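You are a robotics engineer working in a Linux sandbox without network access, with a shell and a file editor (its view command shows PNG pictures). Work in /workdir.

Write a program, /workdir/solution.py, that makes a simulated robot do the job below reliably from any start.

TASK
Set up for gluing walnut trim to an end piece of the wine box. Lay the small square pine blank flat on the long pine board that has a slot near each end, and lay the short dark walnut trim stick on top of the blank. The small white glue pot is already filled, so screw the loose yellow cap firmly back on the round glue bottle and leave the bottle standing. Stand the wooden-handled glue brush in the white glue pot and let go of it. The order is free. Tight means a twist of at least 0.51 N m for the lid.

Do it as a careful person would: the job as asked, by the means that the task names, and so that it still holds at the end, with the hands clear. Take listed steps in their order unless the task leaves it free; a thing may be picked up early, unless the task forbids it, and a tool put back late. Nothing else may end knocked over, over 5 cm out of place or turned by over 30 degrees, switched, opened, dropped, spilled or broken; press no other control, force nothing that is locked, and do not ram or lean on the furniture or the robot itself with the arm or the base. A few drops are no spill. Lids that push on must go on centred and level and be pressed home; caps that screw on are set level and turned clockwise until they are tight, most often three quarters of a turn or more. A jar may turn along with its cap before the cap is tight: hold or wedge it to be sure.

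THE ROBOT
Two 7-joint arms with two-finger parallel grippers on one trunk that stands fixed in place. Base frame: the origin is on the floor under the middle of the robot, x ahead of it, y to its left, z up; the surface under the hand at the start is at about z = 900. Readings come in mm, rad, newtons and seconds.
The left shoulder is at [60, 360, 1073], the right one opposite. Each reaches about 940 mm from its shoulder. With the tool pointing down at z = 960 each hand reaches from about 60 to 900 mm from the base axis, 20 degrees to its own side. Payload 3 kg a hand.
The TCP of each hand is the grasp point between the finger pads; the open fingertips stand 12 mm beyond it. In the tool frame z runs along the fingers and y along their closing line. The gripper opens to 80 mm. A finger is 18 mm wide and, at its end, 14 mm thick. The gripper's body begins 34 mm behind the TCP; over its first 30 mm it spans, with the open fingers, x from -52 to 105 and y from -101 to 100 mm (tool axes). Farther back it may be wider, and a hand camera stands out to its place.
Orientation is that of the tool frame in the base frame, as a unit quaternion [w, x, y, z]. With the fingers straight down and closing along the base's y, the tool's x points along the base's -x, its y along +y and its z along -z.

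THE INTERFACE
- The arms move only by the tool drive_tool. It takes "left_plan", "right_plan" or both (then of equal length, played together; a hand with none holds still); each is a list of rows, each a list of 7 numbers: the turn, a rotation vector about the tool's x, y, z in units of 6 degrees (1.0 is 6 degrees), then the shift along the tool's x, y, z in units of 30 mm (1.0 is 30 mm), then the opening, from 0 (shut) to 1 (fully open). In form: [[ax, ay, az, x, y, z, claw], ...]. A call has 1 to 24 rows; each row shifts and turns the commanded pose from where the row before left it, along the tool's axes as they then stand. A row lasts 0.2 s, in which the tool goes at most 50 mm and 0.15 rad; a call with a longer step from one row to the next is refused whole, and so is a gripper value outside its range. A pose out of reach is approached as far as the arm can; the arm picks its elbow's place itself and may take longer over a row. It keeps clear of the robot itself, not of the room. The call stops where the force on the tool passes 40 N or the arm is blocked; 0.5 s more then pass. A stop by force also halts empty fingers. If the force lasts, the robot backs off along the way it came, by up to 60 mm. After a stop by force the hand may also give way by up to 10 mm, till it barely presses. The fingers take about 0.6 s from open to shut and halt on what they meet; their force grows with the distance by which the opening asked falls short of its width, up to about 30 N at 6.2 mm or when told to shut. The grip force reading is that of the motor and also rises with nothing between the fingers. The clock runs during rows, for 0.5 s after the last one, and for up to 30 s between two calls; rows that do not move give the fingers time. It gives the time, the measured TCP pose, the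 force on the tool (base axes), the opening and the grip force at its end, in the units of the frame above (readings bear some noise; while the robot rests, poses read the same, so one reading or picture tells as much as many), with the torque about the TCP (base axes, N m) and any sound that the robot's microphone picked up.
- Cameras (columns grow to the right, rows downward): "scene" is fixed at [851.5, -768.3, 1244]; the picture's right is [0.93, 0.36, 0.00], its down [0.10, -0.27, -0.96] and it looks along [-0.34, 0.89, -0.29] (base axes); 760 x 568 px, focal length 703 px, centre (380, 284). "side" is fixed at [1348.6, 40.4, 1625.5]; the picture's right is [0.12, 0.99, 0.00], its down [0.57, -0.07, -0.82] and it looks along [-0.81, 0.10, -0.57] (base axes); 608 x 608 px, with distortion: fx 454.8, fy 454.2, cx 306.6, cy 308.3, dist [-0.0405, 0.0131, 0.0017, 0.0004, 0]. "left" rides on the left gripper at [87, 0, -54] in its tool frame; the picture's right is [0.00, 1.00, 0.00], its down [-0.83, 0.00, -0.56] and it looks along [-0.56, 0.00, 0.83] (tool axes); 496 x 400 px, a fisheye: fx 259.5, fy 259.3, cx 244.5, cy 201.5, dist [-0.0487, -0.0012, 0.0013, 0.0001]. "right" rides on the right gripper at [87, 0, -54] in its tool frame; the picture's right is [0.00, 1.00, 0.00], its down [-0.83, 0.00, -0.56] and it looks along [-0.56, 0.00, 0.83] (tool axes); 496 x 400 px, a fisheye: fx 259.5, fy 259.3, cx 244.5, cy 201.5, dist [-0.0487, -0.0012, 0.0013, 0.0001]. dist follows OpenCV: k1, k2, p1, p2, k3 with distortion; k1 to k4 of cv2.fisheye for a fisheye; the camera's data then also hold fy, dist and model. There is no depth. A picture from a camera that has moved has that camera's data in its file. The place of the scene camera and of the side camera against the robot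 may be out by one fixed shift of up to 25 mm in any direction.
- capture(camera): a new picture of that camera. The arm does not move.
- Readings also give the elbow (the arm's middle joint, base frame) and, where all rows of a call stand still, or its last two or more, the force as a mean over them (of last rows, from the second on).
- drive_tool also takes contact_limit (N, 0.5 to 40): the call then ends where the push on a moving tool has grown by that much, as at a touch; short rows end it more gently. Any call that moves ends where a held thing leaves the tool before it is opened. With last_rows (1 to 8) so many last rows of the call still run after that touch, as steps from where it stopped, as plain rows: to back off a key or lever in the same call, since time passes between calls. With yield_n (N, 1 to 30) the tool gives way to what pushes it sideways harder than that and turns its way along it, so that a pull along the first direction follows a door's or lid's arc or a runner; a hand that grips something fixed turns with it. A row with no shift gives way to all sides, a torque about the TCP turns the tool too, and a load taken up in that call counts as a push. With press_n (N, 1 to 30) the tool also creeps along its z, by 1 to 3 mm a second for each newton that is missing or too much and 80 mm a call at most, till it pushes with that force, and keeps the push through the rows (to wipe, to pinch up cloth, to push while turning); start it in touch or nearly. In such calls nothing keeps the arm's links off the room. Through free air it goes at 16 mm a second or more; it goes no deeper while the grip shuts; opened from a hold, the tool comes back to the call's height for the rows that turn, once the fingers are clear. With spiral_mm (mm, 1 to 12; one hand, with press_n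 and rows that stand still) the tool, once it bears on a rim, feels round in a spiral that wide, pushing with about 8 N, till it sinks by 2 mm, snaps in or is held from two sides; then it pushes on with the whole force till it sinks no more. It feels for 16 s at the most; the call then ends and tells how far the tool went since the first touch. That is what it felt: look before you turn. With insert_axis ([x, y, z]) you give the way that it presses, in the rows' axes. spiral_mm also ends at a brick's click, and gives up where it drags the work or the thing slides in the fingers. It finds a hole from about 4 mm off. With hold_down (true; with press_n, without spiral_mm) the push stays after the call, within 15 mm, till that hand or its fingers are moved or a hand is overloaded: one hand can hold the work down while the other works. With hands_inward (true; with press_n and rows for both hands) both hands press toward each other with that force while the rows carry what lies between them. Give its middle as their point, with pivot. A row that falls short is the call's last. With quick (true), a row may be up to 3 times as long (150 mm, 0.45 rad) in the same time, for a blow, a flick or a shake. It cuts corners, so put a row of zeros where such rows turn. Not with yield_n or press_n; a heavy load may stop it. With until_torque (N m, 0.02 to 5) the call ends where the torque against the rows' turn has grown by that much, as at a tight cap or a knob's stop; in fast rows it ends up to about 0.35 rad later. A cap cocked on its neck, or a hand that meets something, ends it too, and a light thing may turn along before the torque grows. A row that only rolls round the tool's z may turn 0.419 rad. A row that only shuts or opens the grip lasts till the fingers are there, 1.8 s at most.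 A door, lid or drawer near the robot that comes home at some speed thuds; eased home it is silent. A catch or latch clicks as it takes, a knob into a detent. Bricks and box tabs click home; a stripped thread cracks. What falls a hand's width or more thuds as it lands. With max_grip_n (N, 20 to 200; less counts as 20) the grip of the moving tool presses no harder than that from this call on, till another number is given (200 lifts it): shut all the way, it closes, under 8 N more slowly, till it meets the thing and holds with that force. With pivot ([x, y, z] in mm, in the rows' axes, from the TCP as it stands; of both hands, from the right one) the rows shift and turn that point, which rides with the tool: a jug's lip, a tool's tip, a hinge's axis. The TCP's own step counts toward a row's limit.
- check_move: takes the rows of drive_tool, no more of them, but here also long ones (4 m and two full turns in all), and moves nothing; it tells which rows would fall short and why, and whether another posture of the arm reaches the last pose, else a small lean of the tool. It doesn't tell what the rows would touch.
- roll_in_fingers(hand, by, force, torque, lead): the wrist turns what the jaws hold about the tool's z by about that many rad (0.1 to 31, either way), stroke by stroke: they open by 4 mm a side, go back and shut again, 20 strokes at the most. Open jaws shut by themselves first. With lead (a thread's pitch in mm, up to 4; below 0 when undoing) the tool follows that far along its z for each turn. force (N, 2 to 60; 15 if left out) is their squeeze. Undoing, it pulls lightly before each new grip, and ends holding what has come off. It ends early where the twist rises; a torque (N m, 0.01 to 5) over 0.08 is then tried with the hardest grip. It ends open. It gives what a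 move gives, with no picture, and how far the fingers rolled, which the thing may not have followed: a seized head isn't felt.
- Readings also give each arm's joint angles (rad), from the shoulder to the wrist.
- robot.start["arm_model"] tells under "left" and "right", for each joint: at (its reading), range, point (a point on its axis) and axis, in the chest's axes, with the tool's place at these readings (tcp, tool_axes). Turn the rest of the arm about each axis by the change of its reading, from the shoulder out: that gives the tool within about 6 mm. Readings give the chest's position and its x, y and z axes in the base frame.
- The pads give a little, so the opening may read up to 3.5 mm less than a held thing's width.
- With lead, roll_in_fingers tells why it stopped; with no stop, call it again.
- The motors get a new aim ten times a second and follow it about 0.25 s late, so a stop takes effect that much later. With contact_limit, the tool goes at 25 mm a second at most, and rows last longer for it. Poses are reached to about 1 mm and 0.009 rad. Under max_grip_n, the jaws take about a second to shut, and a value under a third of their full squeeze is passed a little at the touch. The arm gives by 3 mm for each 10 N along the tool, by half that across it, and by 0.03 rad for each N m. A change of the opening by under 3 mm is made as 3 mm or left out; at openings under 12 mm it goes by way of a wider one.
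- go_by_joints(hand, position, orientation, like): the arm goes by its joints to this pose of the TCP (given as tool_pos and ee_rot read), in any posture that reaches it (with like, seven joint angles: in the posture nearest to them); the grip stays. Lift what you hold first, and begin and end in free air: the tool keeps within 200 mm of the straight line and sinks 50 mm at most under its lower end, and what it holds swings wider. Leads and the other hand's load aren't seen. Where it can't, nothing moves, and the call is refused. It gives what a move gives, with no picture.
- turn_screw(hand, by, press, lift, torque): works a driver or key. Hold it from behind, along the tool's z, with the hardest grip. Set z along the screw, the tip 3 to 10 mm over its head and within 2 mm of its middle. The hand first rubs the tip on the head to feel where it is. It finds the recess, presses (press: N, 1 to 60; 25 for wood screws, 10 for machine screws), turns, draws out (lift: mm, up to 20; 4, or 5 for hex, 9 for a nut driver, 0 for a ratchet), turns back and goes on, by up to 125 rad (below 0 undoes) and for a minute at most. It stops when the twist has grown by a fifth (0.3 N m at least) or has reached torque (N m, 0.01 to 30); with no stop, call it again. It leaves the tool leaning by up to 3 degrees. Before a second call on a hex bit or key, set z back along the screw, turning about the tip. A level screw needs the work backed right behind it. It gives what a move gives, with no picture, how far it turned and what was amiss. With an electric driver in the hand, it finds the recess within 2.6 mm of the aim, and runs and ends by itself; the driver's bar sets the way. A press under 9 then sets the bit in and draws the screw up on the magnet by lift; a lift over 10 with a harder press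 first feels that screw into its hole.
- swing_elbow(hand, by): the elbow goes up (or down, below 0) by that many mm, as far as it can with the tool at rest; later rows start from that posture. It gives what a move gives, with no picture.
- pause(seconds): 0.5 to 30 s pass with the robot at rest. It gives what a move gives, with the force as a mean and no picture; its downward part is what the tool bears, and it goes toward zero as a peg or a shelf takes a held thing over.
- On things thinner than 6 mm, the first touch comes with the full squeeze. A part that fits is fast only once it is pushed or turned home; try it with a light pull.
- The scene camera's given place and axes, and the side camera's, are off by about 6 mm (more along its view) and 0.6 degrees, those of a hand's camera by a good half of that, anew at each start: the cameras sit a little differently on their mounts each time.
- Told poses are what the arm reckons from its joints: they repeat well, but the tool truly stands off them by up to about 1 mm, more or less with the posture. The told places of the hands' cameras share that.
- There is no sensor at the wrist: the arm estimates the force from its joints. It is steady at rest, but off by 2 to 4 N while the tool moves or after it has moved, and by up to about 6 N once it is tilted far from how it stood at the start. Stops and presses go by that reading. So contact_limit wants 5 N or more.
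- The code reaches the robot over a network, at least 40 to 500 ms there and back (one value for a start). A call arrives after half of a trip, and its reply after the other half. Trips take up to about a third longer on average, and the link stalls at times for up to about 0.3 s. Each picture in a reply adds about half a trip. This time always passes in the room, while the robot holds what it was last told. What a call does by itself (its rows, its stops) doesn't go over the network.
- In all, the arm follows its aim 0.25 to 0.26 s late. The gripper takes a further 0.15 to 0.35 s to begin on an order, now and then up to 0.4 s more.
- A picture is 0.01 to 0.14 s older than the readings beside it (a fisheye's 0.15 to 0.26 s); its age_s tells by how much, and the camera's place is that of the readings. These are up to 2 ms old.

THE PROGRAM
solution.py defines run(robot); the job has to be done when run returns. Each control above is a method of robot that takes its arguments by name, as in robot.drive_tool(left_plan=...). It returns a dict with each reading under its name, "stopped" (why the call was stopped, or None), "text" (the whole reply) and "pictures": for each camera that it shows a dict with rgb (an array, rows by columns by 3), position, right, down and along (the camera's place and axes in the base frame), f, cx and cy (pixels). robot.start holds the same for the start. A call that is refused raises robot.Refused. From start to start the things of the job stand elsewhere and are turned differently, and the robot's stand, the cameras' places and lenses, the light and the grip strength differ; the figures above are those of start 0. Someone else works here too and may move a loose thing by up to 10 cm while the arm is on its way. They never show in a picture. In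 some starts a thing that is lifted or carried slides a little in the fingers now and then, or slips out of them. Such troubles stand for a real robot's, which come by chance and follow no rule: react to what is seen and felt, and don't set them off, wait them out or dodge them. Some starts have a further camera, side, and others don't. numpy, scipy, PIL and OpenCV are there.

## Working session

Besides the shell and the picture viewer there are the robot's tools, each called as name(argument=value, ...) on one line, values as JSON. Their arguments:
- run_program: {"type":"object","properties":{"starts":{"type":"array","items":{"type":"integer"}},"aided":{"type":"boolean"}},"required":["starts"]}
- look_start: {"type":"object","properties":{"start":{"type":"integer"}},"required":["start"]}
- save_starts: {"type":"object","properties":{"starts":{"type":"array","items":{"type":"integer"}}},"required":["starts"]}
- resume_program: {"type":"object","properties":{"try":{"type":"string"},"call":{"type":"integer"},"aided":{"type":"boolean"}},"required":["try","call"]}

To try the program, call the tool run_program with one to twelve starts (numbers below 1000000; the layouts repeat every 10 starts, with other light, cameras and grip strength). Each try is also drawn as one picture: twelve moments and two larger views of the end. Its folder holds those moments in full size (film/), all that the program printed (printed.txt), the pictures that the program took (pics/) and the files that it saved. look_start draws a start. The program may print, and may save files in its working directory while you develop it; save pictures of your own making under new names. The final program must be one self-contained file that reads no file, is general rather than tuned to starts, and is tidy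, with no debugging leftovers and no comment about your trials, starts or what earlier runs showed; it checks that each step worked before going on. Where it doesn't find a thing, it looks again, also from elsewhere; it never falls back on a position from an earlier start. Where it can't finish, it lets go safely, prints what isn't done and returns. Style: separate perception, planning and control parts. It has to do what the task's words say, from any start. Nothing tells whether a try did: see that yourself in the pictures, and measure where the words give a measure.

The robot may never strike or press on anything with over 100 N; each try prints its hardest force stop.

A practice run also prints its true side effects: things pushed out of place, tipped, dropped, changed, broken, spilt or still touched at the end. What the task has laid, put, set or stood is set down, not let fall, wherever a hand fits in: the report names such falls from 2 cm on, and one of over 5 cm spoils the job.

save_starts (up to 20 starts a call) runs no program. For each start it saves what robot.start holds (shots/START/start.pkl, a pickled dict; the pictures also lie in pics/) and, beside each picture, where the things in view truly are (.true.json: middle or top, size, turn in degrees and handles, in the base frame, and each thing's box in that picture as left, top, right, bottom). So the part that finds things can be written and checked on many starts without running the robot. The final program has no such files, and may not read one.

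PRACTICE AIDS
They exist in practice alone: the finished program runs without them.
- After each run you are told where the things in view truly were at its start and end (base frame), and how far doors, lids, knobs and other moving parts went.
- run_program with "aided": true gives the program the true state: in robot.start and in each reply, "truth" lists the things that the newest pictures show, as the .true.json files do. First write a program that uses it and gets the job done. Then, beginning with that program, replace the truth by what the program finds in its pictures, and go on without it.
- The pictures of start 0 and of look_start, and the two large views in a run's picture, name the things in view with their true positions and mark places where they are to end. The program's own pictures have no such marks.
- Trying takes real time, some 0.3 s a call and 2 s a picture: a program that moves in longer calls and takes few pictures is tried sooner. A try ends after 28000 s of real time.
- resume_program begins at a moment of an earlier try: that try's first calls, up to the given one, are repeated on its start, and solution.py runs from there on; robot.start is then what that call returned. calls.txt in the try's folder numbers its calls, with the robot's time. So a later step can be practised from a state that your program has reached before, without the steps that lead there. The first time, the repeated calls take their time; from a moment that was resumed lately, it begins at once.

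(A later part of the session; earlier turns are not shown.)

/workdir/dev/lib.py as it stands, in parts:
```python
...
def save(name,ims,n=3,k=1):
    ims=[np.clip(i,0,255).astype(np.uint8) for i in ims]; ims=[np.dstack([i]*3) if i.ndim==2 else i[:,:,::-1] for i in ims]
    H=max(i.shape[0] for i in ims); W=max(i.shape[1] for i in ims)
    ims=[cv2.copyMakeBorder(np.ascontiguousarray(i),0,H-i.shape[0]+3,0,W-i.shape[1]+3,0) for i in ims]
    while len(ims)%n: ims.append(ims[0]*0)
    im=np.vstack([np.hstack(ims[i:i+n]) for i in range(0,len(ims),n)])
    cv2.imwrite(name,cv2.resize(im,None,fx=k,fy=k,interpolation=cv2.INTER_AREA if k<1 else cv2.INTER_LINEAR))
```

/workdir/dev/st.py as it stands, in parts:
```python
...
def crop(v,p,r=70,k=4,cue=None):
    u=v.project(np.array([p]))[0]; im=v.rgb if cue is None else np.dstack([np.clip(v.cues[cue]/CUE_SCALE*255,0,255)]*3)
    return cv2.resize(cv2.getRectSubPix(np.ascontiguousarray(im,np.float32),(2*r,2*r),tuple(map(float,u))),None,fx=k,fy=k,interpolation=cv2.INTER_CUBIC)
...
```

```bash
cd /workdir/dev; cat p6_ways.py
```

```text
# ---------------------------------------------------------------- planning: the ways of doing each step

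ENTRY = 1160.0
CAP_GRIP, CAP_SEAT = 17.0, 154.5
STROKE = 110.0
OVERHANG, BITE = 27.0, 18.0
BRUSH_INSET, CAP_INSET, OVER_POT = 30.0, 14.0, 54.0
BRUSH_SKEWS = (0, 25, -25, 45, -45)


def eye_over(point, yaw, tilt=0.0, distance=0.0):
    """The tool's pose whose camera looks at a point from a distance, `tilt` away from straight down towards `yaw`."""
    pose = Pose.down(np.zeros(3), yaw, 34 - tilt)
    camera = pose @ CAMERA
    return pose.shifted(point - camera.p - camera.R[:, 2] * distance)


def pitched(point, yaw, pitch):
    """A frame whose x points towards `yaw` and dips by `pitch`."""
    return Pose(np.asarray(point, float), turn(UP, yaw) @ turn(SIDEWAYS, pitch))


def load_of(thing, tool):
    """A thing as points in the frame of the tool that holds it."""
    length, width, height = thing.size
    if thing.name in ROUND:
        skin = [heading(angle) * length / 2 + UP * z for angle in range(0, 360, 30)
                for z in np.linspace(0, height, int(height / 25) + 2)]
    else:
        skin = box_skin([-length / 2, -width / 2, 0], [length / 2, width / 2, height], 20)
    return with_radius(tool.local(thing.frame.carry(skin)), 0)


@dataclass(frozen=True)
class Grip:
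    """How the fingers come down on a thing, in the thing's frame."""
    yaw: float
    lean: float
    opening: float
    along: float = 0.0
    cost: float = 0.0

    def pose(self, thing):
        lowest = 1.5 + 12 * np.cos(np.radians(self.lean)) + 9 * abs(np.sin(np.radians(self.lean)))
        height = {"cap": CAP_GRIP, "bottle": 161.0, "capped bottle": 166.0}.get(thing.name, lowest)
        return thing.frame @ Pose.down([self.along, 0, height], self.yaw, self.lean)


def grips(name, leans=(0, -18, 18, -30, 30)):
    if name in ROUND:
        return [Grip(yaw, lean, 60, 0, abs(lean) / 25) for yaw in range(0, 360, 30) for lean in leans]
    openings = {WIDTHS[name] + 22: 0.0, SIZES[name][1] + 7: 0.55}
    return [Grip(yaw, lean, opening, along, abs(lean) / 25 + abs(along) / 25 + cost)
            for yaw in (0, 180) for lean in leans for opening, cost in openings.items() for along in (0, -25, 25, -45)]


def level_grip(thing, yaw, roll):
    """How level fingers take a thing, pointing `yaw` away from its own x; at a `roll` of 0 the camera is uppermost."""
    inward = heading(yaw)
    point = {"blank": inward * (BITE - 12 - abs(inward @ thing.size) / 2) + UP * 9,
             "brush": np.array([-54, 0, 5.3]) - inward * 3.5, "cap": UP * 12.5 - inward * 3}[thing.name]
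    return thing.frame @ Pose.facing(point, inward, UP).swung(inward, roll)


LOW_CARRY = 14.0


def carries(weight=1.0):
    """Higher and wider ways to carry a thing: ((rise, bulge), cost)."""
    return tuple(((rise, bulge), weight * ((rise - LOW_CARRY) / 100 + abs(bulge) / 200))
                 for rise, bulge in ((50, 0), (LOW_CARRY, 130), (LOW_CARRY, -130), (110, 0), (50, 180), (50, -180), (190, 0)))


def midway(start, end, bulge, height):
    across = np.cross(UP, end - start)
    return at_height((start + end) / 2 + bulge * across / (np.linalg.norm(across) + 1e-6), height)


class Ways:
    """Lists the plans for each step; the planner picks among them."""

    def __init__(self, planner):
        self.planner = planner

    @property
    def things(self):
        return self.planner.space.things

    def entry(self, hand, pose, height=ENTRY):
        """A stop in free air over a pose, drawn in towards the shoulder if it is far out."""
        outward = at_height(pose.p - self.planner.arms[hand].shoulder, 0)
        inward = unit(outward) * max(0, np.linalg.norm(outward) - 620) * 0.5
        return Stop(Pose(at_height(pose.p - inward, max(height, pose.p[2] + 20)), pose.R))

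    @staticmethod
    def surveys(hand, eye, yaw):
        return [Plan(hand, partial(dict, eye=Stop(eye_over(eye, yaw + swing, tilt))), abs(swing) / 60 + tilt / 30)
                for swing in range(-135, 181, 45) for tilt in (0, 15)]

    @staticmethod
    def looks(point, yaw):
        """Ways to look at a point from free air, best towards `yaw`."""
        return [Plan(hand, partial(dict, eye=Stop(eye_over(point, yaw + swing, tilt, 330 / np.cos(np.radians(tilt))))),
                     abs(swing) / 40 + abs(tilt - 22) / 25)
                for hand in HANDS for swing in range(-150, 181, 30) for tilt in (22, 8, 36)]

    def dips(self, hand, side):
        """Ways to bring the hand low over bare bench for a picture, the camera looking to one side of the arm."""
        bench, shoulder, plans = self.planner.space.bench, self.planner.arms[hand].shoulder, []
        spots = bench.grid.points(BENCH)[bench.bare]
        inland = ndimage.distance_transform_edt(bench.bare, bench.grid.cell)[bench.bare]
        costs = np.abs(np.linalg.norm((spots - shoulder)[:, :2], axis=1) - 560) / 2 - np.minimum(inland, 120)
        for rank in range(4):
            spot = spots[costs.argmin()]
            costs[np.linalg.norm(spots - spot, axis=1) < 90] = np.inf
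            for swing, height in itertools.product(range(-60, 61, 30), (100, 170)):
                pose = Pose.down(spot + UP * height, bearing(spot - shoulder) + 90 * side + swing)
                plans.append(Plan(hand, partial(dict, entry=self.entry(hand, pose), low=Stop(pose)),
                                  3 * rank + abs(swing) / 60 + height / 100))
        return plans

    def picking(self, hand, name, grip):
        pose = grip.pose(self.things[name])
        hover = pose.backed(75).shifted(-pose.R[:, 0] * (45 if name in ROUND else 0))
        return {"entry": self.entry(hand, hover), "hover": Stop(hover),
                "above": Stop(pose.backed(30), grip.opening, (name,)), "grip": Stop(pose, grip.opening, (name,))}

    def moving(self, hand, name, grip, place, rise=LOW_CARRY, bulge=0):
        """Picks a thing up and sets it down as `place()` tells."""
        stops = self.picking(hand, name, grip)
        thing, goal, pose = self.things[name], place(), stops["grip"].pose
        in_thing = thing.frame.inverse() @ pose
        held = partial(Stop, opening=WIDTHS[thing.name], touching=(name,), load=load_of(thing, pose))
        height = max(thing.underside()[:, 2].max(), goal.foot[2]) + rise
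        via = pitched(midway(thing.foot, goal.foot, bulge, height), thing.yaw + wrap(goal.yaw - thing.yaw) / 2, 0)
        down = goal.frame @ in_thing
        resting = (name, *supports(self.things, goal))
        return stops | {"lift": held(pose.raised(height - thing.foot[2]), touching=contacts(self.things, thing)),
                        "via": held(via @ in_thing),
                        "over": held(down.raised(height - goal.foot[2])),
                        "set": held(down, touching=resting),
                        "away": Stop(down.backed(50), grip.opening, resting)}

    def moves(self, name, places):
        """Ways to bring a thing to one of the places, each given as (function, cost)."""
        return [Plan(hand, partial(self.moving, hand, name, grip, place), grip.cost + cost, carries(3 if name == "bottle" else 1))
                for hand in HANDS for grip in grips(name) for place, cost in places]

    def moves_to(self, name, place):
        turns = (0, 40, -40, 80, -80) if name in ROUND else (0,)
        return self.moves(name, [(partial(replace, place, yaw=place.yaw + by), abs(by) / 100) for by in turns])

    def spare_places(self, name):
        """Roomy places on the bench for a thing that has to be moved first, in turn handy for both arms and for each."""
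        space, thing = self.planner.space, self.things[name]
        spots = space.bench.grid.points(BENCH + 8)[::4, ::4][space.bench.bare[::4, ::4]]
        with space.supposing(**{name: None}):
            room = np.minimum(space.room(spots[:, None], 0), space.bench.depth(spots) + 20) - thing.size[0] / 2
            from_bottle = self.things["bottle"].distance(spots) if "bottle" in self.things else np.inf
        costs = (np.maximum(70 - room, 0) / 40 + np.maximum(170 - from_bottle, 0) / 40
                 + np.linalg.norm(spots - thing.foot, axis=1) / 400)
        costs[(room < 20) | (space.bench.depth(spots) < 55)] = np.inf
        left, right = (np.maximum(np.abs(np.linalg.norm((spots - arm.shoulder)[:, :2], axis=1) - 520) - 100, 0) / 80
                       for arm in self.planner.arms.values())
        for reach in [left + right, left, right] * 5:
            best = (costs + reach).argmin()
            if costs[best] + reach[best] < 6:
                costs[np.linalg.norm(spots - spots[best], axis=1) < 110] = np.inf
                yield Thing(thing.name, at_height(spots[best], BENCH), thing.yaw)

    def trim_layings(self):
        def on_blank(yaw):
            return Thing("trim", self.things["blank"].top, self.things["blank"].yaw + yaw)

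        swing = self.things["blank"].yaw - self.things["trim"].yaw
        return self.moves("trim", [(partial(on_blank, yaw), abs(wrap(swing + yaw)) / 200 + yaw % 90 / 100)
                                   for yaw in range(0, 360, 45)])

    def holding(self, hand, yaw, height):
        """Takes the bottle round its body from the side, the camera uppermost."""
        pose = Pose.facing(self.things["bottle"].foot + UP * height, heading(yaw), UP).backed(3)
        hover = pose.backed(60).raised(190 - height)
        return {"entry": self.entry(hand, hover.backed(20), 1200), "hover": Stop(hover),
                "front": Stop(pose.backed(45), 80, ("bottle",)), "grip": Stop(pose, 80, ("bottle",))}

    def bottle_holdings(self, hands):
        return [Plan(hand, partial(self.holding, hand, yaw, height), (height - 78) / 20)
                for hand in hands for yaw in range(0, 360, 15) for height in (78, 87)]

    def seating(self, yaw, load=NO_LOAD):
        """Seats the cap with the tool towards `yaw` and gives it one stroke."""
        seat = Pose.down(self.things["bottle"].foot + UP * (CAP_SEAT + CAP_GRIP), yaw)
        close = partial(Stop, opening=WIDTHS["cap"], touching=("cap", "bottle", "holder"))
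        return {"near": Stop(seat.raised(52).shifted(-seat.R[:, 0] * 50), WIDTHS["cap"], ("cap",), load),
                "over": close(seat.raised(24)), "seat": close(seat), "wound": close(seat.swung(UP, -STROKE))}

    def regripping(self, hand, yaw):
        """Comes to a cap that sits on the neck already."""
        stops = self.seating(yaw)
        hover = stops.pop("near").pose
        return {"entry": self.entry(hand, hover), "hover": Stop(hover)} | stops

    def regrips(self, hand):
        return [Plan(hand, partial(self.regripping, hand, yaw)) for yaw in range(0, 360, 45)]

    def capping(self, hand, grip, yaw):
        stops = self.picking(hand, "cap", grip)
        cap, pose = self.things["cap"], stops["grip"].pose
        seating = self.seating(yaw, load_of(cap, pose))
        lifted = replace(seating["near"], pose=Pose(at_height(pose.p, seating["near"].pose.p[2]), pose.R))
        return stops | {"lift": replace(lifted, touching=contacts(self.things, cap))} | seating

    def cappings(self, hand):
        return [Plan(hand, partial(self.capping, hand, grip, grip.yaw + swing), abs(swing) / 150)
                for grip in grips("cap", (0,)) for swing in range(-135, 136, 45)]

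    def dragging(self, hand, goal, yaw, lean, bulge=0):
        """Slides the blank to a place with two fingertips pressed on it, halting once short of the bench's edge."""
        blank, bench = self.things["blank"], self.planner.space.bench
        inward = bench.front.R[:, 0]
        end = Pose.down(np.zeros(3), yaw, lean)
        end = end.shifted(goal.top + inward * 7 - end.carry([-9 * np.sign(lean), 0, 12]))
        in_blank = goal.frame.inverse() @ end
        start = blank.frame @ in_blank
        short = goal.frame.shifted(inward * np.clip(min(40, bench.depth(blank.foot)) - bench.depth(goal.foot), 0, None))
        via = pitched(midway(blank.foot, short.p, 0, goal.foot[2]) + inward * bulge, blank.yaw + wrap(goal.yaw - blank.yaw) / 2, 0)
        clear = start.line_to(via @ in_blank, 15 if blank.level else 200, 180)[0]
        pressed = partial(Stop, opening=44, touching=("blank", *supports(self.things, goal)), load=load_of(blank, start))
        leaving = partial(pressed, touching=contacts(self.things, blank))
        return {"entry": self.entry(hand, start.raised(100)), "hover": Stop(start.raised(100)),
                "above": Stop(start.raised(25), 44), "touch": leaving(start), "clear": leaving(clear),
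                "via": pressed(via @ in_blank), "short": pressed(short @ in_blank), "end": pressed(end),
                "away": Stop(end.raised(100), 44, ("blank",))}

    def blank_drags(self, goal, cost=0.0):
        far = np.linalg.norm(goal.foot - self.things["blank"].foot) > 60
        detours = (((60,), 0.6), ((130,), 1.3)) if far and self.things["blank"].level else ()
        return [Plan(hand, partial(self.dragging, hand, goal, goal.yaw + yaw, lean), cost + (lean < 0) / 2, detours)
                for hand in HANDS for yaw in range(0, 360, 30) for lean in (12, -12)]

    def levelling_drags(self):
        """Ways to slide the blank off whatever it leans on."""
        blank, plans = self.things["blank"], []
        for distance, swing in itertools.product((70, 120, 180), (0, -35, 35, -70, 70, -110, 110)):
            foot = at_height(blank.foot + heading(bearing(blank.frame.R[:, 2]) + swing) * distance, BENCH)
            if self.planner.space.bench.depth(foot) > 30:
                plans += self.blank_drags(Thing("blank", foot, blank.yaw), distance / 100 + abs(swing) / 40)
        return plans

    def edge_spots(self, name):
        """Frames on the bench's front edge near a thing, their x inward, each with its distance along the edge."""
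        front, (first, last) = self.planner.space.bench.front, self.planner.space.ends
        abreast = front.local(self.things[name].foot)[1]
        return [(front.shifted(front.R[:, 1] * (abreast + shift)), abs(shift))
                for shift in range(-600, 601, 40) if first + 50 < abreast + shift < last - 50]

    def taking(self, hand, thing, yaw, roll):
        """Takes a thing at the bench's edge with level fingers."""
        name, pose = thing.name, level_grip(thing, yaw, roll)
        near = partial(Stop, opening=60 if name in ROUND else 48, touching=(name,))
        fingers = pose.carry(hand_balls(near(pose).opening)[:, :3])
        if not thing.level or thing.foot[2] > BENCH + 2 or self.planner.space.to_bench(fingers).min() < 2:
            return None
        hover = pose.backed(70).raised(110)
        return {"entry": self.entry(hand, hover, 1200), "hover": Stop(hover), "front": near(pose.backed(45)),
                "grip": near(pose), "lift": near(pose.raised(8), opening=WIDTHS[name], load=load_of(thing, pose))}

    def blank_takings(self):
        """Ways to take the blank by its faces, were it to jut out over the edge."""
        blank, plans = self.things["blank"], []
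        inward = bearing(self.planner.space.bench.front.R[:, 0])
        skews = (np.clip(wrap(blank.yaw - inward, 90), -32, 32), 0, -15, 15, -30, 30)
        for (spot, shift), skew, yaw in itertools.product(self.edge_spots("blank"), skews, range(0, 360, 90)):
            swing, half = wrap(inward + skew - yaw - blank.yaw), abs(heading(yaw) @ blank.size) / 2
            foot = spot.carry(heading(skew) * half + [abs(skew) / 15 - OVERHANG, 0, 0])
            place = Thing("blank", foot, blank.yaw + swing)
            plans += [Plan(hand, partial(self.taking, hand, place, yaw, roll), shift / 200 + (abs(swing) + abs(skew)) / 35)
                      for hand in HANDS for roll in (90, -90) if abs(swing) <= 55]
        return plans

    def laying(self, hand, side, roll, quarter, rise=LOW_CARRY, bulge=0):
        """Takes the blank, stands its far edge on the board and lets it down on the lower finger."""
        blank, board = self.things["blank"], self.things["board"]
        stops = self.taking(hand, blank, side, roll)
        if stops is None:
            return None
        yaw, length = blank.yaw + side, abs(heading(side) @ blank.size)
        edge = pitched(blank.foot + heading(yaw) * length / 2, yaw, 0)
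        in_edge = edge.inverse() @ stops["grip"].pose
        facing = board.yaw + 90 * quarter
        rest = board.top + heading(facing) * (length / 2 - 14)
        height = board.top[2] + rise
        carried = {"tipping": (edge.p + UP * 12, yaw, 22), "tipped": (at_height(edge.p, height), yaw, 45),
                   "via": (midway(edge.p, rest, bulge, height), yaw + wrap(facing - yaw) / 2, 45),
                   "over": (at_height(rest, height), facing, 45)}
        stops |= {name: replace(stops["lift"], pose=pitched(*each) @ in_edge) for name, each in carried.items()}
        down = pitched(rest + UP * 0.5, facing, 42) @ in_edge
        stops["set"] = replace(stops["lift"], pose=down, touching=("blank", "board"))
        slopes = 42 - np.degrees(np.arcsin((80 - WIDTHS["blank"]) / 2 / length)), np.degrees(np.arcsin(22 / length))
        ledge, low_ledge = (pitched(rest, facing, slope).carry([-length, 0, 0]) for slope in slopes)
        steep = down.swung(np.cross(UP, heading(facing)), 20, ledge)
        low = steep.shifted(low_ledge - ledge)
        out = low.shifted(-heading(facing) * 22)
        opened = {"steep": steep, "low": low, "out": out, "away": out.backed(50)}
        return stops | {name: Stop(each, 80, ("blank", "board")) for name, each in opened.items()}

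    def blank_layings(self, hands=HANDS, sides=range(0, 360, 90), rolls=(90, -90)):
        swing = self.things["board"].yaw - self.things["blank"].yaw
        swings = {(side, quarter): abs(wrap(swing + 90 * quarter - side)) for side in sides for quarter in range(4)}
        return [Plan(hand, partial(self.laying, hand, side, roll, quarter), swing / 200, carries(1.5))
                for hand in hands for (side, quarter), swing in swings.items() if swing < 140 for roll in rolls]

    def brush_takings(self, holds):
        """Ways to take the brush's handle in one of the holds (hand, yaw, roll), were it to jut out over the edge."""
        brush, pot, plans = self.things["brush"], self.things["pot"], []
        for (spot, shift), skew in itertools.product(self.edge_spots("brush"), BRUSH_SKEWS):
            place = Thing("brush", spot.carry(heading(skew) * BRUSH_INSET), bearing(spot.R[:, 0]) + skew)
            cost = (shift + np.linalg.norm(spot.p - pot.foot)) / 400 + abs(wrap(place.yaw - brush.yaw)) / 200 + abs(skew) / 60
            plans += [Plan(hand, partial(self.taking, hand, place, yaw, roll), cost + abs(skew + yaw) / 60)
                      for hand, yaw, roll in holds if abs(skew + yaw) <= 70]
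        return plans

    def planting(self, yaw, roll, facing):
        """Lowers the brush into the pot on its bristles, its upper side towards `facing`."""
        brush = Thing("brush", np.array([-80, 0, -5.3]))
        in_tip = level_grip(brush, yaw, roll)
        down = pitched(self.things["pot"].foot + UP * POT_FLOOR, facing, 90) @ in_tip
        held = partial(Stop, opening=WIDTHS["brush"], load=load_of(brush, in_tip))
        return {"over": held(down.raised(OVER_POT), touching=("brush",)), "set": held(down, touching=("brush", "pot")),
                "away": Stop(down.backed(60), 44, ("brush",))}

    def brush_plantings(self):
        return [Plan(hand, partial(self.planting, yaw, roll, facing))
                for hand in HANDS for yaw in BRUSH_SKEWS for roll in (90, -90) for facing in range(0, 360, 45)]

    def standing(self, hand, yaw, roll, facing, rise=LOW_CARRY, bulge=0):
        """Takes the brush by the flat faces of its handle, which lets the pads calm its rocking once it stands."""
        brush, pot = self.things["brush"], self.things["pot"]
        stops = self.taking(hand, brush, yaw, roll)
        if stops is None:
            return None
        tip = brush.frame @ Pose(np.array([80, 0, 5.3]), np.eye(3))
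        in_tip, height = tip.inverse() @ stops["grip"].pose, pot.top[2] + rise
        carried = {"tipping": (tip.p + UP * 20, brush.yaw, 30), "tipped": (at_height(tip.p, height), brush.yaw, 65),
                   "via": (midway(tip.p, pot.foot, bulge, height), brush.yaw + wrap(facing - brush.yaw) / 2, 90)}
        stops |= {name: replace(stops["lift"], pose=pitched(*each) @ in_tip) for name, each in carried.items()}
        return stops | self.planting(yaw, roll, facing)

    def brush_standings(self, hands=HANDS, yaws=BRUSH_SKEWS, rolls=(90, -90)):
        brush = self.things["brush"]
        return [Plan(hand, partial(self.standing, hand, yaw, roll, brush.yaw + swing), abs(swing) / 200 + abs(yaw) / 100, carries())
                for hand in hands for yaw in yaws for roll in rolls for swing in range(-150, 151, 30)]

    def cap_takings(self):
        """Ways to take the cap from the side, were it to lie at the edge."""
        cap, inward = self.things["cap"], bearing(self.planner.space.bench.front.R[:, 0])
        return [Plan(hand, partial(self.taking, hand, replace(cap, foot=spot.carry([CAP_INSET, 0, 0])), inward + skew - cap.yaw, roll),
                     shift / 200 + abs(skew) / 10)
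                for spot, shift in self.edge_spots("cap") for hand in HANDS for skew in (0, -10, 10) for roll in (0, 180)]

    def flipping(self, hand, yaw, roll, spin):
        """Takes the cap from the side, rolls it over and sets it down again."""
        stops = self.taking(hand, self.things["cap"], yaw, roll)
        if stops is None:
            return None
        pose = stops["grip"].pose
        rolled = {name: pose.raised(rise).swung(pose.R[:, 2], spin * angle)
                  for name, rise, angle in (("tipping", 35, 0), ("tipped", 35, 90), ("over", 35, 180), ("set", 0, 180))}
        stops |= {name: replace(stops["lift"], pose=each) for name, each in rolled.items()}
        return stops | {"away": replace(stops["front"], pose=rolled["set"].backed(50))}

    def cap_flippings(self, hands=HANDS, yaws=None, rolls=(0, 180)):
        inward = bearing(self.planner.space.bench.front.R[:, 0]) - self.things["cap"].yaw
        return [Plan(hand, partial(self.flipping, hand, yaw, roll, spin))
                for hand in hands for yaw in yaws or (inward, inward - 10, inward + 10) for roll in rolls for spin in (1, -1)]
```

```bash
cd /workdir; python3 - <<'E'
from PIL import Image
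a=Image.open('runs/046_start212/pics/380_left.png').convert('RGB'); b=Image.open('runs/046_start212/pics/373_left.png').convert('RGB')
c=Image.open('runs/046_start212/film/11_704s.png').convert('RGB'); print(c.size)
c=c.crop((380,120,580,340)).resize((600,660),Image.LANCZOS)
W=Image.new('RGB',(1400,800)); W.paste(a.resize((744,600)),(0,0)); W.paste(c,(760,0)); W.save('/tmp/a.png')
E
```

```text
(640, 400)
```

View /tmp/a.png

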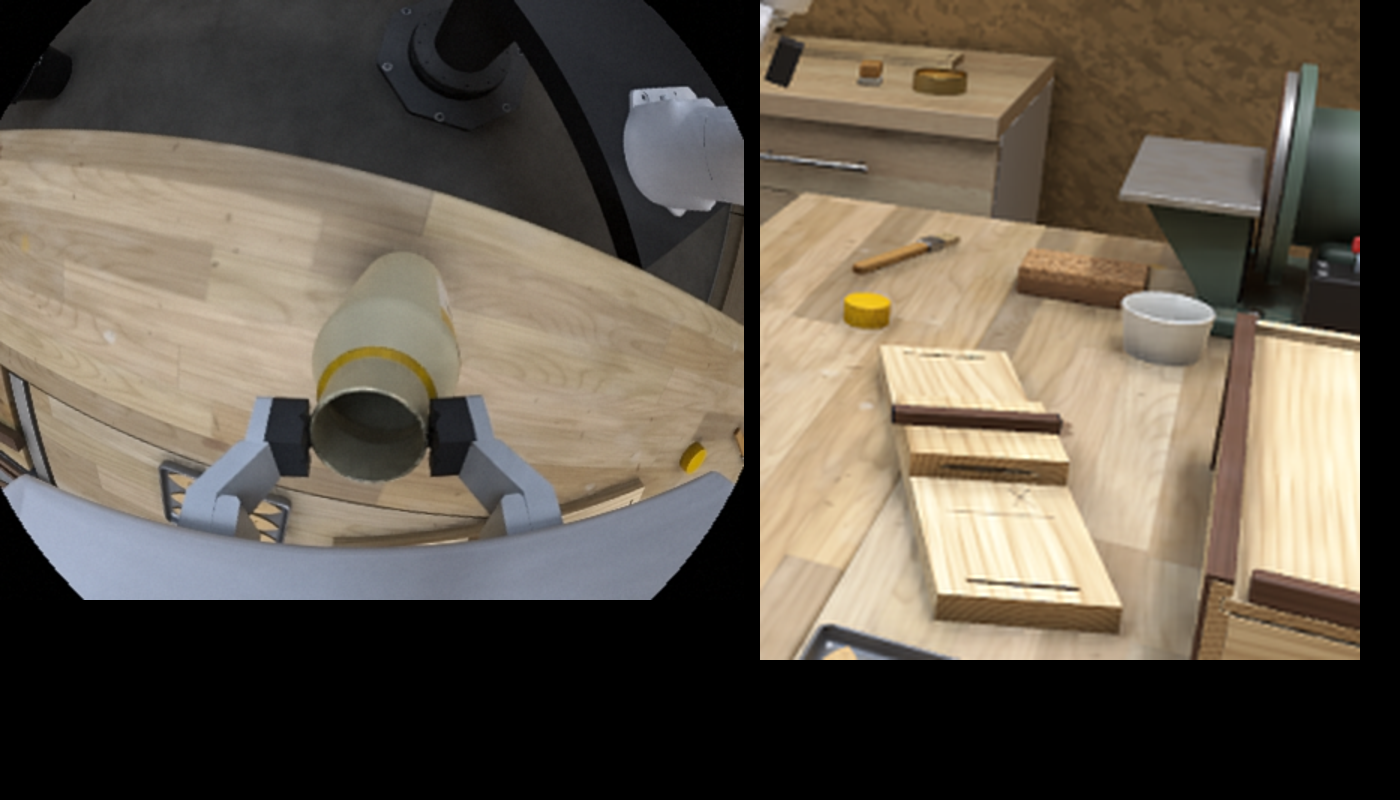

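```bash
cd /workdir/dev; cat dbg.py; cat p0_base.py | sed -n 1,60p
```

```text
import pickle as _pk, time as _tm, traceback as _tb
_NAMES=dict(blank='square pine blank',board='slotted pine board',trim='short walnut trim',bottle='round glue bottle',cap='lid',brush='glue brush',pot='glue pot')
_run=run
GUARD=4200
INJECT={}
CYCLES=0
FLIP=0
def run(robot):
    np.set_printoptions(precision=1,suppress=True,linewidth=170)
    log=open('log.txt','w'); truth={}; inh={}; pics=[]; S={}; t0=_tm.time()
    def L(*a): print(f"{S['job'].rig.readings['t']:6.1f}" if 'job' in S else '',*a,file=log,flush=True)
    def wrapm(cls,name,before=None,after=None):
        f=getattr(cls,name)
        def g(self,*a,**k):
            if before: before(self,*a,**k)
            try: r=f(self,*a,**k)
            except Trouble as e:
                if not getattr(e,'told',0): e.told=1; L('!! TROUBLE in',name,e,'pic',len(pics)-1,'call',S['n'])
                raise
            if after: after(self,r,*a,**k)
            return r
        setattr(cls,name,g)
    def called(rig,r,c,**a):
        S['n']=S.get('n',0)+1
        for x in r.get('truth') or []:
            for k,v in _NAMES.items():
                if x['name']==v and 'centre' in x:
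                    o=truth.get(k); j=S.get('job'); h=next((h for h,n in j.held.items() if n==k),None) if j else None
                    if h and k!='bottle' or h and 'holder' not in j.things:
                        P=rig.pose(h); rel=P.local(np.array(x['centre'],float)); 
                        ax=np.degrees(np.arccos(np.clip(P.R[2]@inh[k][1],-1,1)))-x['tilt'] if k in inh else 0
                        if k not in inh: inh[k]=[rel,P.R[2].copy(),0]
                        elif np.linalg.norm(rel-inh[k][0])>2.2 or abs(ax-inh[k][2])>1.5: L('   INHAND',k,'moved',rel-inh[k][0],'tilt off %.1f'%ax,x['centre'],x['yaw'],x['tilt']); inh[k][0]=rel; inh[k][2]=ax
                    else:
                        was=inh.pop(k,None)
                        if o and (was or np.linalg.norm(np.subtract(o['centre'],x['centre']))>2.5 or abs(o['tilt']-x['tilt'])>1): L('   truth',k,x['centre'],x['yaw'],x['tilt'])
                    truth[k]=x
        if c=='capture':
            j=S['job']; pics.append((a['camera'],r['pictures'][a['camera']],rig.width(a['camera']),dict(truth),rig.readings['t'],{k:(t.name,t.foot,t.yaw,t.tilt) for k,t in j.things.items() if k in THINGS}))
        if r.get('stopped'): L('   stopped:',r['stopped'][:150])
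        if 'hear' in r['text'] or 'sound' in r['text'].lower(): L('   text:',r['text'][-200:].replace('\n',' '))
    def guard(*a,**k):
        if _tm.time()-t0>GUARD: raise RuntimeError('time guard')
    wrapm(Rig,'call',before=guard,after=called); wrapm(Planner,'follow',before=guard)
    wrapm(Rig,'swing',after=lambda g,r,h,p,q:r or L('  swing refused',h,g.posture(h).round(2).tolist(),q.round(2).tolist(),g.pose(h).p,p.p,g.pose(other(h)).p))
    def st(rig,h): return f"p={rig.pose(h).p} w={rig.width(h)} F={rig.readings[h+'_ft_force']}"
    def err(j,k):
        t=j.things[k]; s=f"{k} {t.foot} {t.yaw:.0f} s{t.score:.2f}"+('' if t.level else f' tilt {np.array(t.tilt)}')
        if k in truth: s+=f" err {(t.foot-truth[k]['centre'])[:2]} {wrap(t.yaw-truth[k]['yaw'],180) if k not in ROUND else 0:.0f}"
        return s
    def d(p): return 'NONE' if p is None else f"{p.hand} c{p.cost:.1f} "+getattr(getattr(p.draft,'func',None),'__name__','')+' '+' '.join(str((a.yaw,a.lean,a.opening,a.along)) if isinstance(a,Grip) else f'{a:.0f}' if isinstance(a,(int,float)) else '' for a in p.draft.args[1:])
    wrapm(Job,'__init__',after=lambda j,r,*a:S.update(job=j))
    def surveyed(j,r):
        S['survey']=len(pics); L('survey',len(pics),'views, real',round(_tm.time()-t0),'call',S['n'],j.space.bench.front.p,[m.p for m in j.rig.mounts.values()])
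        for k in j.things: L('  ',err(j,k))
    wrapm(Job,'survey',after=surveyed)
    for n in ('cap_bottle','check','return_bottle','lay_blank','lay_trim','stand_brush','let_go','transfer','drag','inspect','sweep','check_brush','seat_cap','screw','turn_cap_over','take_level'):
        if hasattr(Job,n): wrapm(Job,n,before=lambda j,*a,n=n,**k:L('==',n,[x for x in a if isinstance(x,str)],'call',S['n'],'pic',len(pics),'real',round(_tm.time()-t0)))
    wrapm(Job,'inspect',after=lambda j,r,*a,**k:[L('  ',err(j,n),'MISSING' if n in j.missing else '') for n in a])
    wrapm(Job,'begin',after=lambda j,r,*a,**k:(r is None or len(r.stops)>2) and L('  begin',d(r)))
    wrapm(Job,'onward',after=lambda j,r,p,a:r is None and L('  onward fails',a,d(p),j.rig.posture(p.hand).round(2),p.postures[a].round(2)))
    wrapm(Job,'travel',after=lambda j,r,h,g:r or L('  no route',h))
    def watched(j,r,h,exactly=None,*a,**k):
        if exactly: L('  watch pic',len(pics)-1,err(j,exactly))
        for n,(_,foot,*_) in pics[-1][5].items():
            if np.linalg.norm(j.things[n].foot-foot)>6: L('  NOTED pic',len(pics)-1,err(j,n))
    wrapm(Job,'watch',after=watched)
    wrapm(Job,'go',after=lambda j,r,p,*n,**k:len(p.stops)>3 and L('  at',n[-1],st(j.rig,p.hand)))
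    wrapm(Job,'grip',after=lambda j,r,h,n,w:L('  grip',n,j.rig.width(h),j.rig.readings[h+'_grasp_force']))
    wrapm(Rig,'press',after=lambda g,r,h,*a,**k:L('  press',k,st(g,h)))
    wrapm(Rig,'slide',after=lambda g,r,h,*a:L('  slid',r,st(g,h)))
    wrapm(Rig,'lower',after=lambda g,r,h,p:L('  lowered %.1f'%(g.pose(h).p[2]-p.p[2]),st(g,h)))
    wrapm(Job,'remeasure',after=lambda j,r,h,n:L('  remeasure pic',len(pics)-1,r,err(j,n)))
    wrapm(Rig,'touch_down',after=lambda g,r,h,p,*a:L('  touch',r and round(r,1),'gap',np.array(g.pose(h).gap(p)).round(2).tolist()))
    wrapm(Rig,'ease_open',before=lambda g,h:L('  ease',st(g,h),truth.get('brush')),after=lambda g,r,h:L('  eased',truth.get('brush')))
    wrapm(Rig,'twist',after=lambda g,r,h,*a:L('  twist %.2f'%r,'yaw %.0f'%bearing(g.pose(h).R[:,0]),st(g,h)))
    rng=np.random.default_rng(int(abs(robot.start['left_tool_pos'][0]*10+robot.start['right_tool_pos'][1]*1000))); due={k:int(rng.integers(*n)) for k,n in INJECT.items()}
    _go=Job.go
    def go(j,p,*names,**k):
        for n in names:
            t=j.held.get(p.hand)
            if t in due and n in ('lift','tipping','tipped','via','over','near','turning','turned'):
                due[t]-=1
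                if due[t]<0:
                    del due[t]; way=j.rig.pose(p.hand).line_to(p[n],10,4); j.rig.drive(p.hand,way[:rng.integers(len(way))+1])
                    L('!! INJECT drop',t,'towards',n,j.rig.pose(p.hand).p); j.rig.jaws(p.hand,j.rig.width(p.hand)+(40 if t=='blank' else 6),3); j.rig.jaws(p.hand,0); raise Trouble('injected drop')
            _go(j,p,n,**k)
    if INJECT: Job.go=go
    if FLIP: wrapm(Job,'survey',after=lambda j,r:setattr(j,'cap_upturned',rng.random()<FLIP))
    _td,_eo=Rig.touch_down,Rig.ease_open
    def td(g,h,p,*a): S['set']=p; return _td(g,h,p,*a)
    def eo(g,h):
        j=S['job']; w=g.width(h); P=S['set']; y=P.R[:,1]; base=g.pose(h).raised(-1.8); g.drive(h,[g.pose(h)]); p0=base.p; c0=np.array(truth['brush']['centre'],float); tip=at_height(c0,904)
        def state():
            b=truth['brush']; return b['tilt'],b['centre'],b['yaw']
        def raw(*steps):
            rows=[[0,0,0,0,0,0,min(1,(w+o)/80)] for o,n in steps for _ in range(n)]; g.claws[h]=rows[-1][-1]
            for k in range(0,len(rows),24): g.call('drive_tool',**{h+'_plan':rows[k:k+24]})
        for n in range(CYCLES):
            if _tm.time()-t0>GUARD-500: break
            a,b,gap,pro=(rng.uniform(-1.2,1.2),rng.uniform(-3,3),rng.choice([0.6,1.8]),rng.choice(['A','B'])) if n else (0,0,1.8,'A')
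            if n: g.move(h,base.swung(np.cross(y,UP),a,tip).swung(y,b,tip).raised(gap),SLOW,0.6)
            g.drive(h,[g.pose(h)]); s0=state()
            if pro=='A': raw((1.7,12)); raw((5,6))
            else: raw((1.7,24)); raw((5,24))
            raw((20,8)); s1=state()
            if abs(s1[0]-90)>1 or n%12==0: g.call('capture',camera=h)
            s2=s1
            if abs(s1[0]-90)>1 and abs(s1[0]-90)<12 or n%3==0:
                raw((5,16),(20,8)); s2=state()
            L('  CYCLE',pro,'thin %.1f wide %.1f gap %.1f w %.1f'%(a,b,gap,w),'|',s0[0],s1[0],s2[0],'|',s0[1],s1[1],s2[1],s1[2],'pic',len(pics)-1)
            if abs(s2[0]-90)>12: return
            if abs(s2[0]-90)<=1: base=Pose(p0+(np.array(s2[1])-c0)*[1,1,0],base.R)
            g.move(h,base,SLOW,0.6); g.jaws(h,0); tip=at_height(base.p-p0+c0,904)
            if np.linalg.norm(base.p-p0)>7: g.move(h,base.raised(3),SLOW,0.8); base=Pose(p0,base.R); tip=at_height(c0,904); g.move(h,base.raised(3),SLOW,0.8)
        g.move(h,base.raised(1.8),SLOW,0.6); _eo(g,h)
    if CYCLES: Rig.touch_down,Rig.ease_open=td,eo
    try: _run(robot)
    except Exception: L(_tb.format_exc()); print(_tb.format_exc()[-700:])
    j=S['job']; b=j.space.bench
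    L('end real',round(_tm.time()-t0),'twist',j.twist)
    _pk.dump(dict(start={k:v for k,v in robot.start.items() if k!='pictures'},pics=pics,n=S.get('survey'),mounts={h:(m.p,m.R) for h,m in j.rig.mounts.items()},
        bench=b and (b.front.p,b.front.R,b.grid.origin,b.grid.cell,b.grid.shape,b.bare,b.heights,b.plain)),open('state.pkl','wb'))
"""Sets up for gluing: blank on the board, trim on the blank, cap on the bottle, brush in the pot.

The file has four parts: perception (pictures to places), planning (places to motions),
control (motions to robot calls) and the job (the steps, their checks and retries).
Lengths are in mm, angles in degrees unless they are joint angles.
"""
import heapq
import itertools
from contextlib import contextmanager, suppress
from dataclasses import dataclass, field, replace
from functools import cache, cached_property, partial
from typing import Callable

import cv2
import numpy as np
from scipy import ndimage, optimize
from scipy.spatial.transform import Rotation

HANDS = ("left", "right")
UP, SIDEWAYS = np.array([0.0, 0.0, 1.0]), np.array([0.0, 1.0, 0.0])
BENCH = 900.0


class Trouble(Exception):
    """A step went otherwise than planned."""


class Impasse(Trouble):
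    """No plan works with the things where they are."""


def other(hand):
    return HANDS[1 - HANDS.index(hand)]


def unit(vector):
    return np.asarray(vector, float) / np.linalg.norm(vector)


def heading(degrees):
    return np.array([np.cos(np.radians(degrees)), np.sin(np.radians(degrees)), 0.0])


def bearing(vector):
    return float(np.degrees(np.arctan2(vector[1], vector[0])))


def wrap(degrees, period=360.0):
    return (degrees + period / 2) % period - period / 2


def turn(axis, degrees):
    return Rotation.from_rotvec(unit(axis) * np.radians(degrees)).as_matrix()


def at_height(point, z):
    return np.array([point[0], point[1], z], float)


@dataclass(frozen=True)
```

```bash
cd /workdir/dev; cat lib.py; grep -n "SIZES\b.*=\|WIDTHS.*=" -A3 p3_things.py | head -30; sed -n 1,110p p1_view.py
```

```text
import os,glob,pickle,time,sys
_d=os.path.dirname(os.path.abspath(__file__))
for _f in sorted(glob.glob(_d+'/p[0-9]*.py')): exec(compile(open(_f).read(),_f,'exec'))
np.set_printoptions(precision=1,suppress=True,linewidth=170)
def save(name,ims,n=3,k=1):
    ims=[np.clip(i,0,255).astype(np.uint8) for i in ims]; ims=[np.dstack([i]*3) if i.ndim==2 else i[:,:,::-1] for i in ims]
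    H=max(i.shape[0] for i in ims); W=max(i.shape[1] for i in ims)
    ims=[cv2.copyMakeBorder(np.ascontiguousarray(i),0,H-i.shape[0]+3,0,W-i.shape[1]+3,0) for i in ims]
    while len(ims)%n: ims.append(ims[0]*0)
    im=np.vstack([np.hstack(ims[i:i+n]) for i in range(0,len(ims),n)])
    cv2.imwrite(name,cv2.resize(im,None,fx=k,fy=k,interpolation=cv2.INTER_AREA if k<1 else cv2.INTER_LINEAR))
3:SIZES = {"blank": (90.0, 100.0, 18.0), "board": (360.0, 100.0, 18.0), "trim": (110.0, 12.0, 10.0),
4-         "brush": (160.0, 19.0, 11.0), "bottle": (58.0, 58.0, 168.0), "cap": (40.0, 40.0, 20.0),
5-         "pot": (72.0, 72.0, 40.0), "capped bottle": (58.0, 58.0, 172.0), "upright brush": (24.0, 24.0, 160.0)}
6-ROUND = ("bottle", "cap", "pot", "capped bottle", "upright brush")
7:WIDTHS = {"blank": 18.0, "trim": 12.0, "brush": 14.0, "cap": 40.0, "bottle": 36.0, "capped bottle": 40.0}
8-POT_FLOOR = 4.0
9-BASES = {"blank": ("board",), "trim": ("board", "blank"), "cap": ("board", "blank"), "brush": ("board", "blank", "pot")}
10-LEVEL = (0.0, 0.0)
# ---------------------------------------------------------------- perception: cameras

CAMERA = Pose.facing([87.0, 0.0, -54.0], [-0.559, 0.0, 0.829], np.array([0.0, 1.0, 0.0]))


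def corners(low, high):
    return np.array(list(itertools.product(*zip(low, high))), float)


@dataclass(frozen=True)
class Grid:
    """Level square cells; an array on the grid is indexed [x, y]."""
    origin: np.ndarray
    cell: float
    shape: tuple

    @staticmethod
    def between(low, high, cell):
        low = np.floor(np.asarray(low[:2]) / cell) * cell
        return Grid(low, cell, tuple(np.ceil((np.asarray(high[:2]) - low) / cell).astype(int) + 1))

    @staticmethod
    def around(point, radius, cell):
        return Grid.between(np.asarray(point[:2]) - radius, np.asarray(point[:2]) + radius, cell)

    def points(self, z):
        xy = np.moveaxis(np.indices(self.shape, np.float32), 0, -1) * self.cell + self.origin.astype(np.float32)
        return np.dstack([xy, np.full(self.shape, z, np.float32)])

    def point(self, index, z=BENCH):
        return at_height(self.origin + np.asarray(index) * self.cell, z)

    def index(self, points):
        return (np.asarray(points)[..., :2] - self.origin) / self.cell

    def read(self, array, points, outside=0.0):
        index = np.moveaxis(self.index(points), -1, 0)
        return ndimage.map_coordinates(array, index, order=0, cval=outside)


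LIGHT, PINE, WALNUT, YELLOW, ORANGE, GREY = range(6)
CUE_SCALE = 2048


def ramp(values, start, end):
    return np.clip((values - start) / (end - start), 0, 1)


def colour_cues(rgb, clear):
    """Brightness and the likeness to five colours, all judged against the bench's wood in the same picture."""
    red, green, blue = np.moveaxis(np.log(cv2.GaussianBlur(rgb, None, 0.6) + 6), -1, 0)
    light, warmth, redness = (red + green) / 2, red - blue, red - green
    wood = clear & (warmth > 0.14) & (warmth < 0.5) & (light > 4.8)
    wood = wood if wood.sum() > 500 else clear
    light, warmth, redness = (plane - np.median(plane[wood]) for plane in (light, warmth, redness))
    return np.array([light,
                     light + 2 * warmth - redness,
                     ramp(-light, 0.15, 0.6) * (0.35 + 0.65 * ramp(redness, -0.01, 0.06)),
                     ramp(warmth - 2.5 * redness, 0.1, 0.45),
                     ramp(warmth, 0.08, 0.33) * ramp(redness, 0.02, 0.08) * ramp(light, -0.7, -0.4),
                     ramp(-warmth, 0.0, 0.4) * ramp(light, -0.8, -0.5)])


class View:
    """One picture of a hand's fisheye camera. `mounts` holds each camera's offset from its told place."""

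    def __init__(self, hand, picture, opening, mounts):
        self.hand, self.mounts = hand, mounts
        axes = np.column_stack([picture["right"], picture["down"], picture["along"]])
        self.told = Pose(np.array(picture["position"], float), Rotation.from_matrix(axes).as_matrix())
        self.focal = np.array([picture["f"], picture["fy"]], np.float32)
        self.middle = np.array([picture["cx"], picture["cy"]], np.float32)
        self.lens = np.array(picture["dist"], float)
        self.rgb = np.ascontiguousarray(picture["rgb"], np.uint8)
        self.clear = self.unhidden(opening)
        self.cues = (colour_cues(self.rgb.astype(np.float32), self.clear > 0) * CUE_SCALE).astype(np.int16)

    @property
    def pose(self):
        return self.told @ self.mounts[self.hand]

    def image_of(self, local):
        radius = np.hypot(local[..., 0], local[..., 1]) + 1e-6
        angle = np.arctan2(radius, local[..., 2])
        bent = angle * np.polyval([*self.lens[::-1], 1.0], np.minimum(angle, 1.5) ** 2)
        return (local[..., :2] * (bent / radius)[..., None] * self.focal + self.middle).astype(np.float32)

    def project(self, points):
        return self.image_of(self.pose.local(points))

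    def unhidden(self, opening):
        """The pixels inside the lens's circle that the gripper does not cover."""
        mask = np.zeros(self.rgb.shape[:2], np.uint8)
        cv2.circle(mask, tuple(int(v) for v in self.middle), int(1.02 * self.focal[0]), 1, -1)
        half = opening / 2
        for side in (np.array([1, 1, 1]), np.array([1, -1, 1])):
            tip = corners([-9, half, -10], [9, half + 16, 12]) * side
            root = corners([-10, half + 8, -36], [12, half + 31, -20]) * side
            for part in (tip, np.vstack([tip[::2], root])):
                cv2.fillConvexPoly(mask, cv2.convexHull(self.image_of(CAMERA.local(part)).astype(np.int32)), 0)
        body = self.image_of(CAMERA.local([[15, y, -34] for y in range(-120, 121, 10)]))
        cv2.fillPoly(mask, [np.vstack([body, [[2000, 2000], [-2000, 2000]]]).astype(np.int32)], 0)
        return cv2.erode(mask, cv2.getStructuringElement(cv2.MORPH_ELLIPSE, (21, 21)))

    def hide(self, points):
        """Leaves out the pixels covered by a body with these outer points."""
        hull = cv2.convexHull(self.project(points).astype(np.int32))
        cv2.fillConvexPoly(self.clear, hull, 0)
        cv2.polylines(self.clear, [hull], True, 0, 12)
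```

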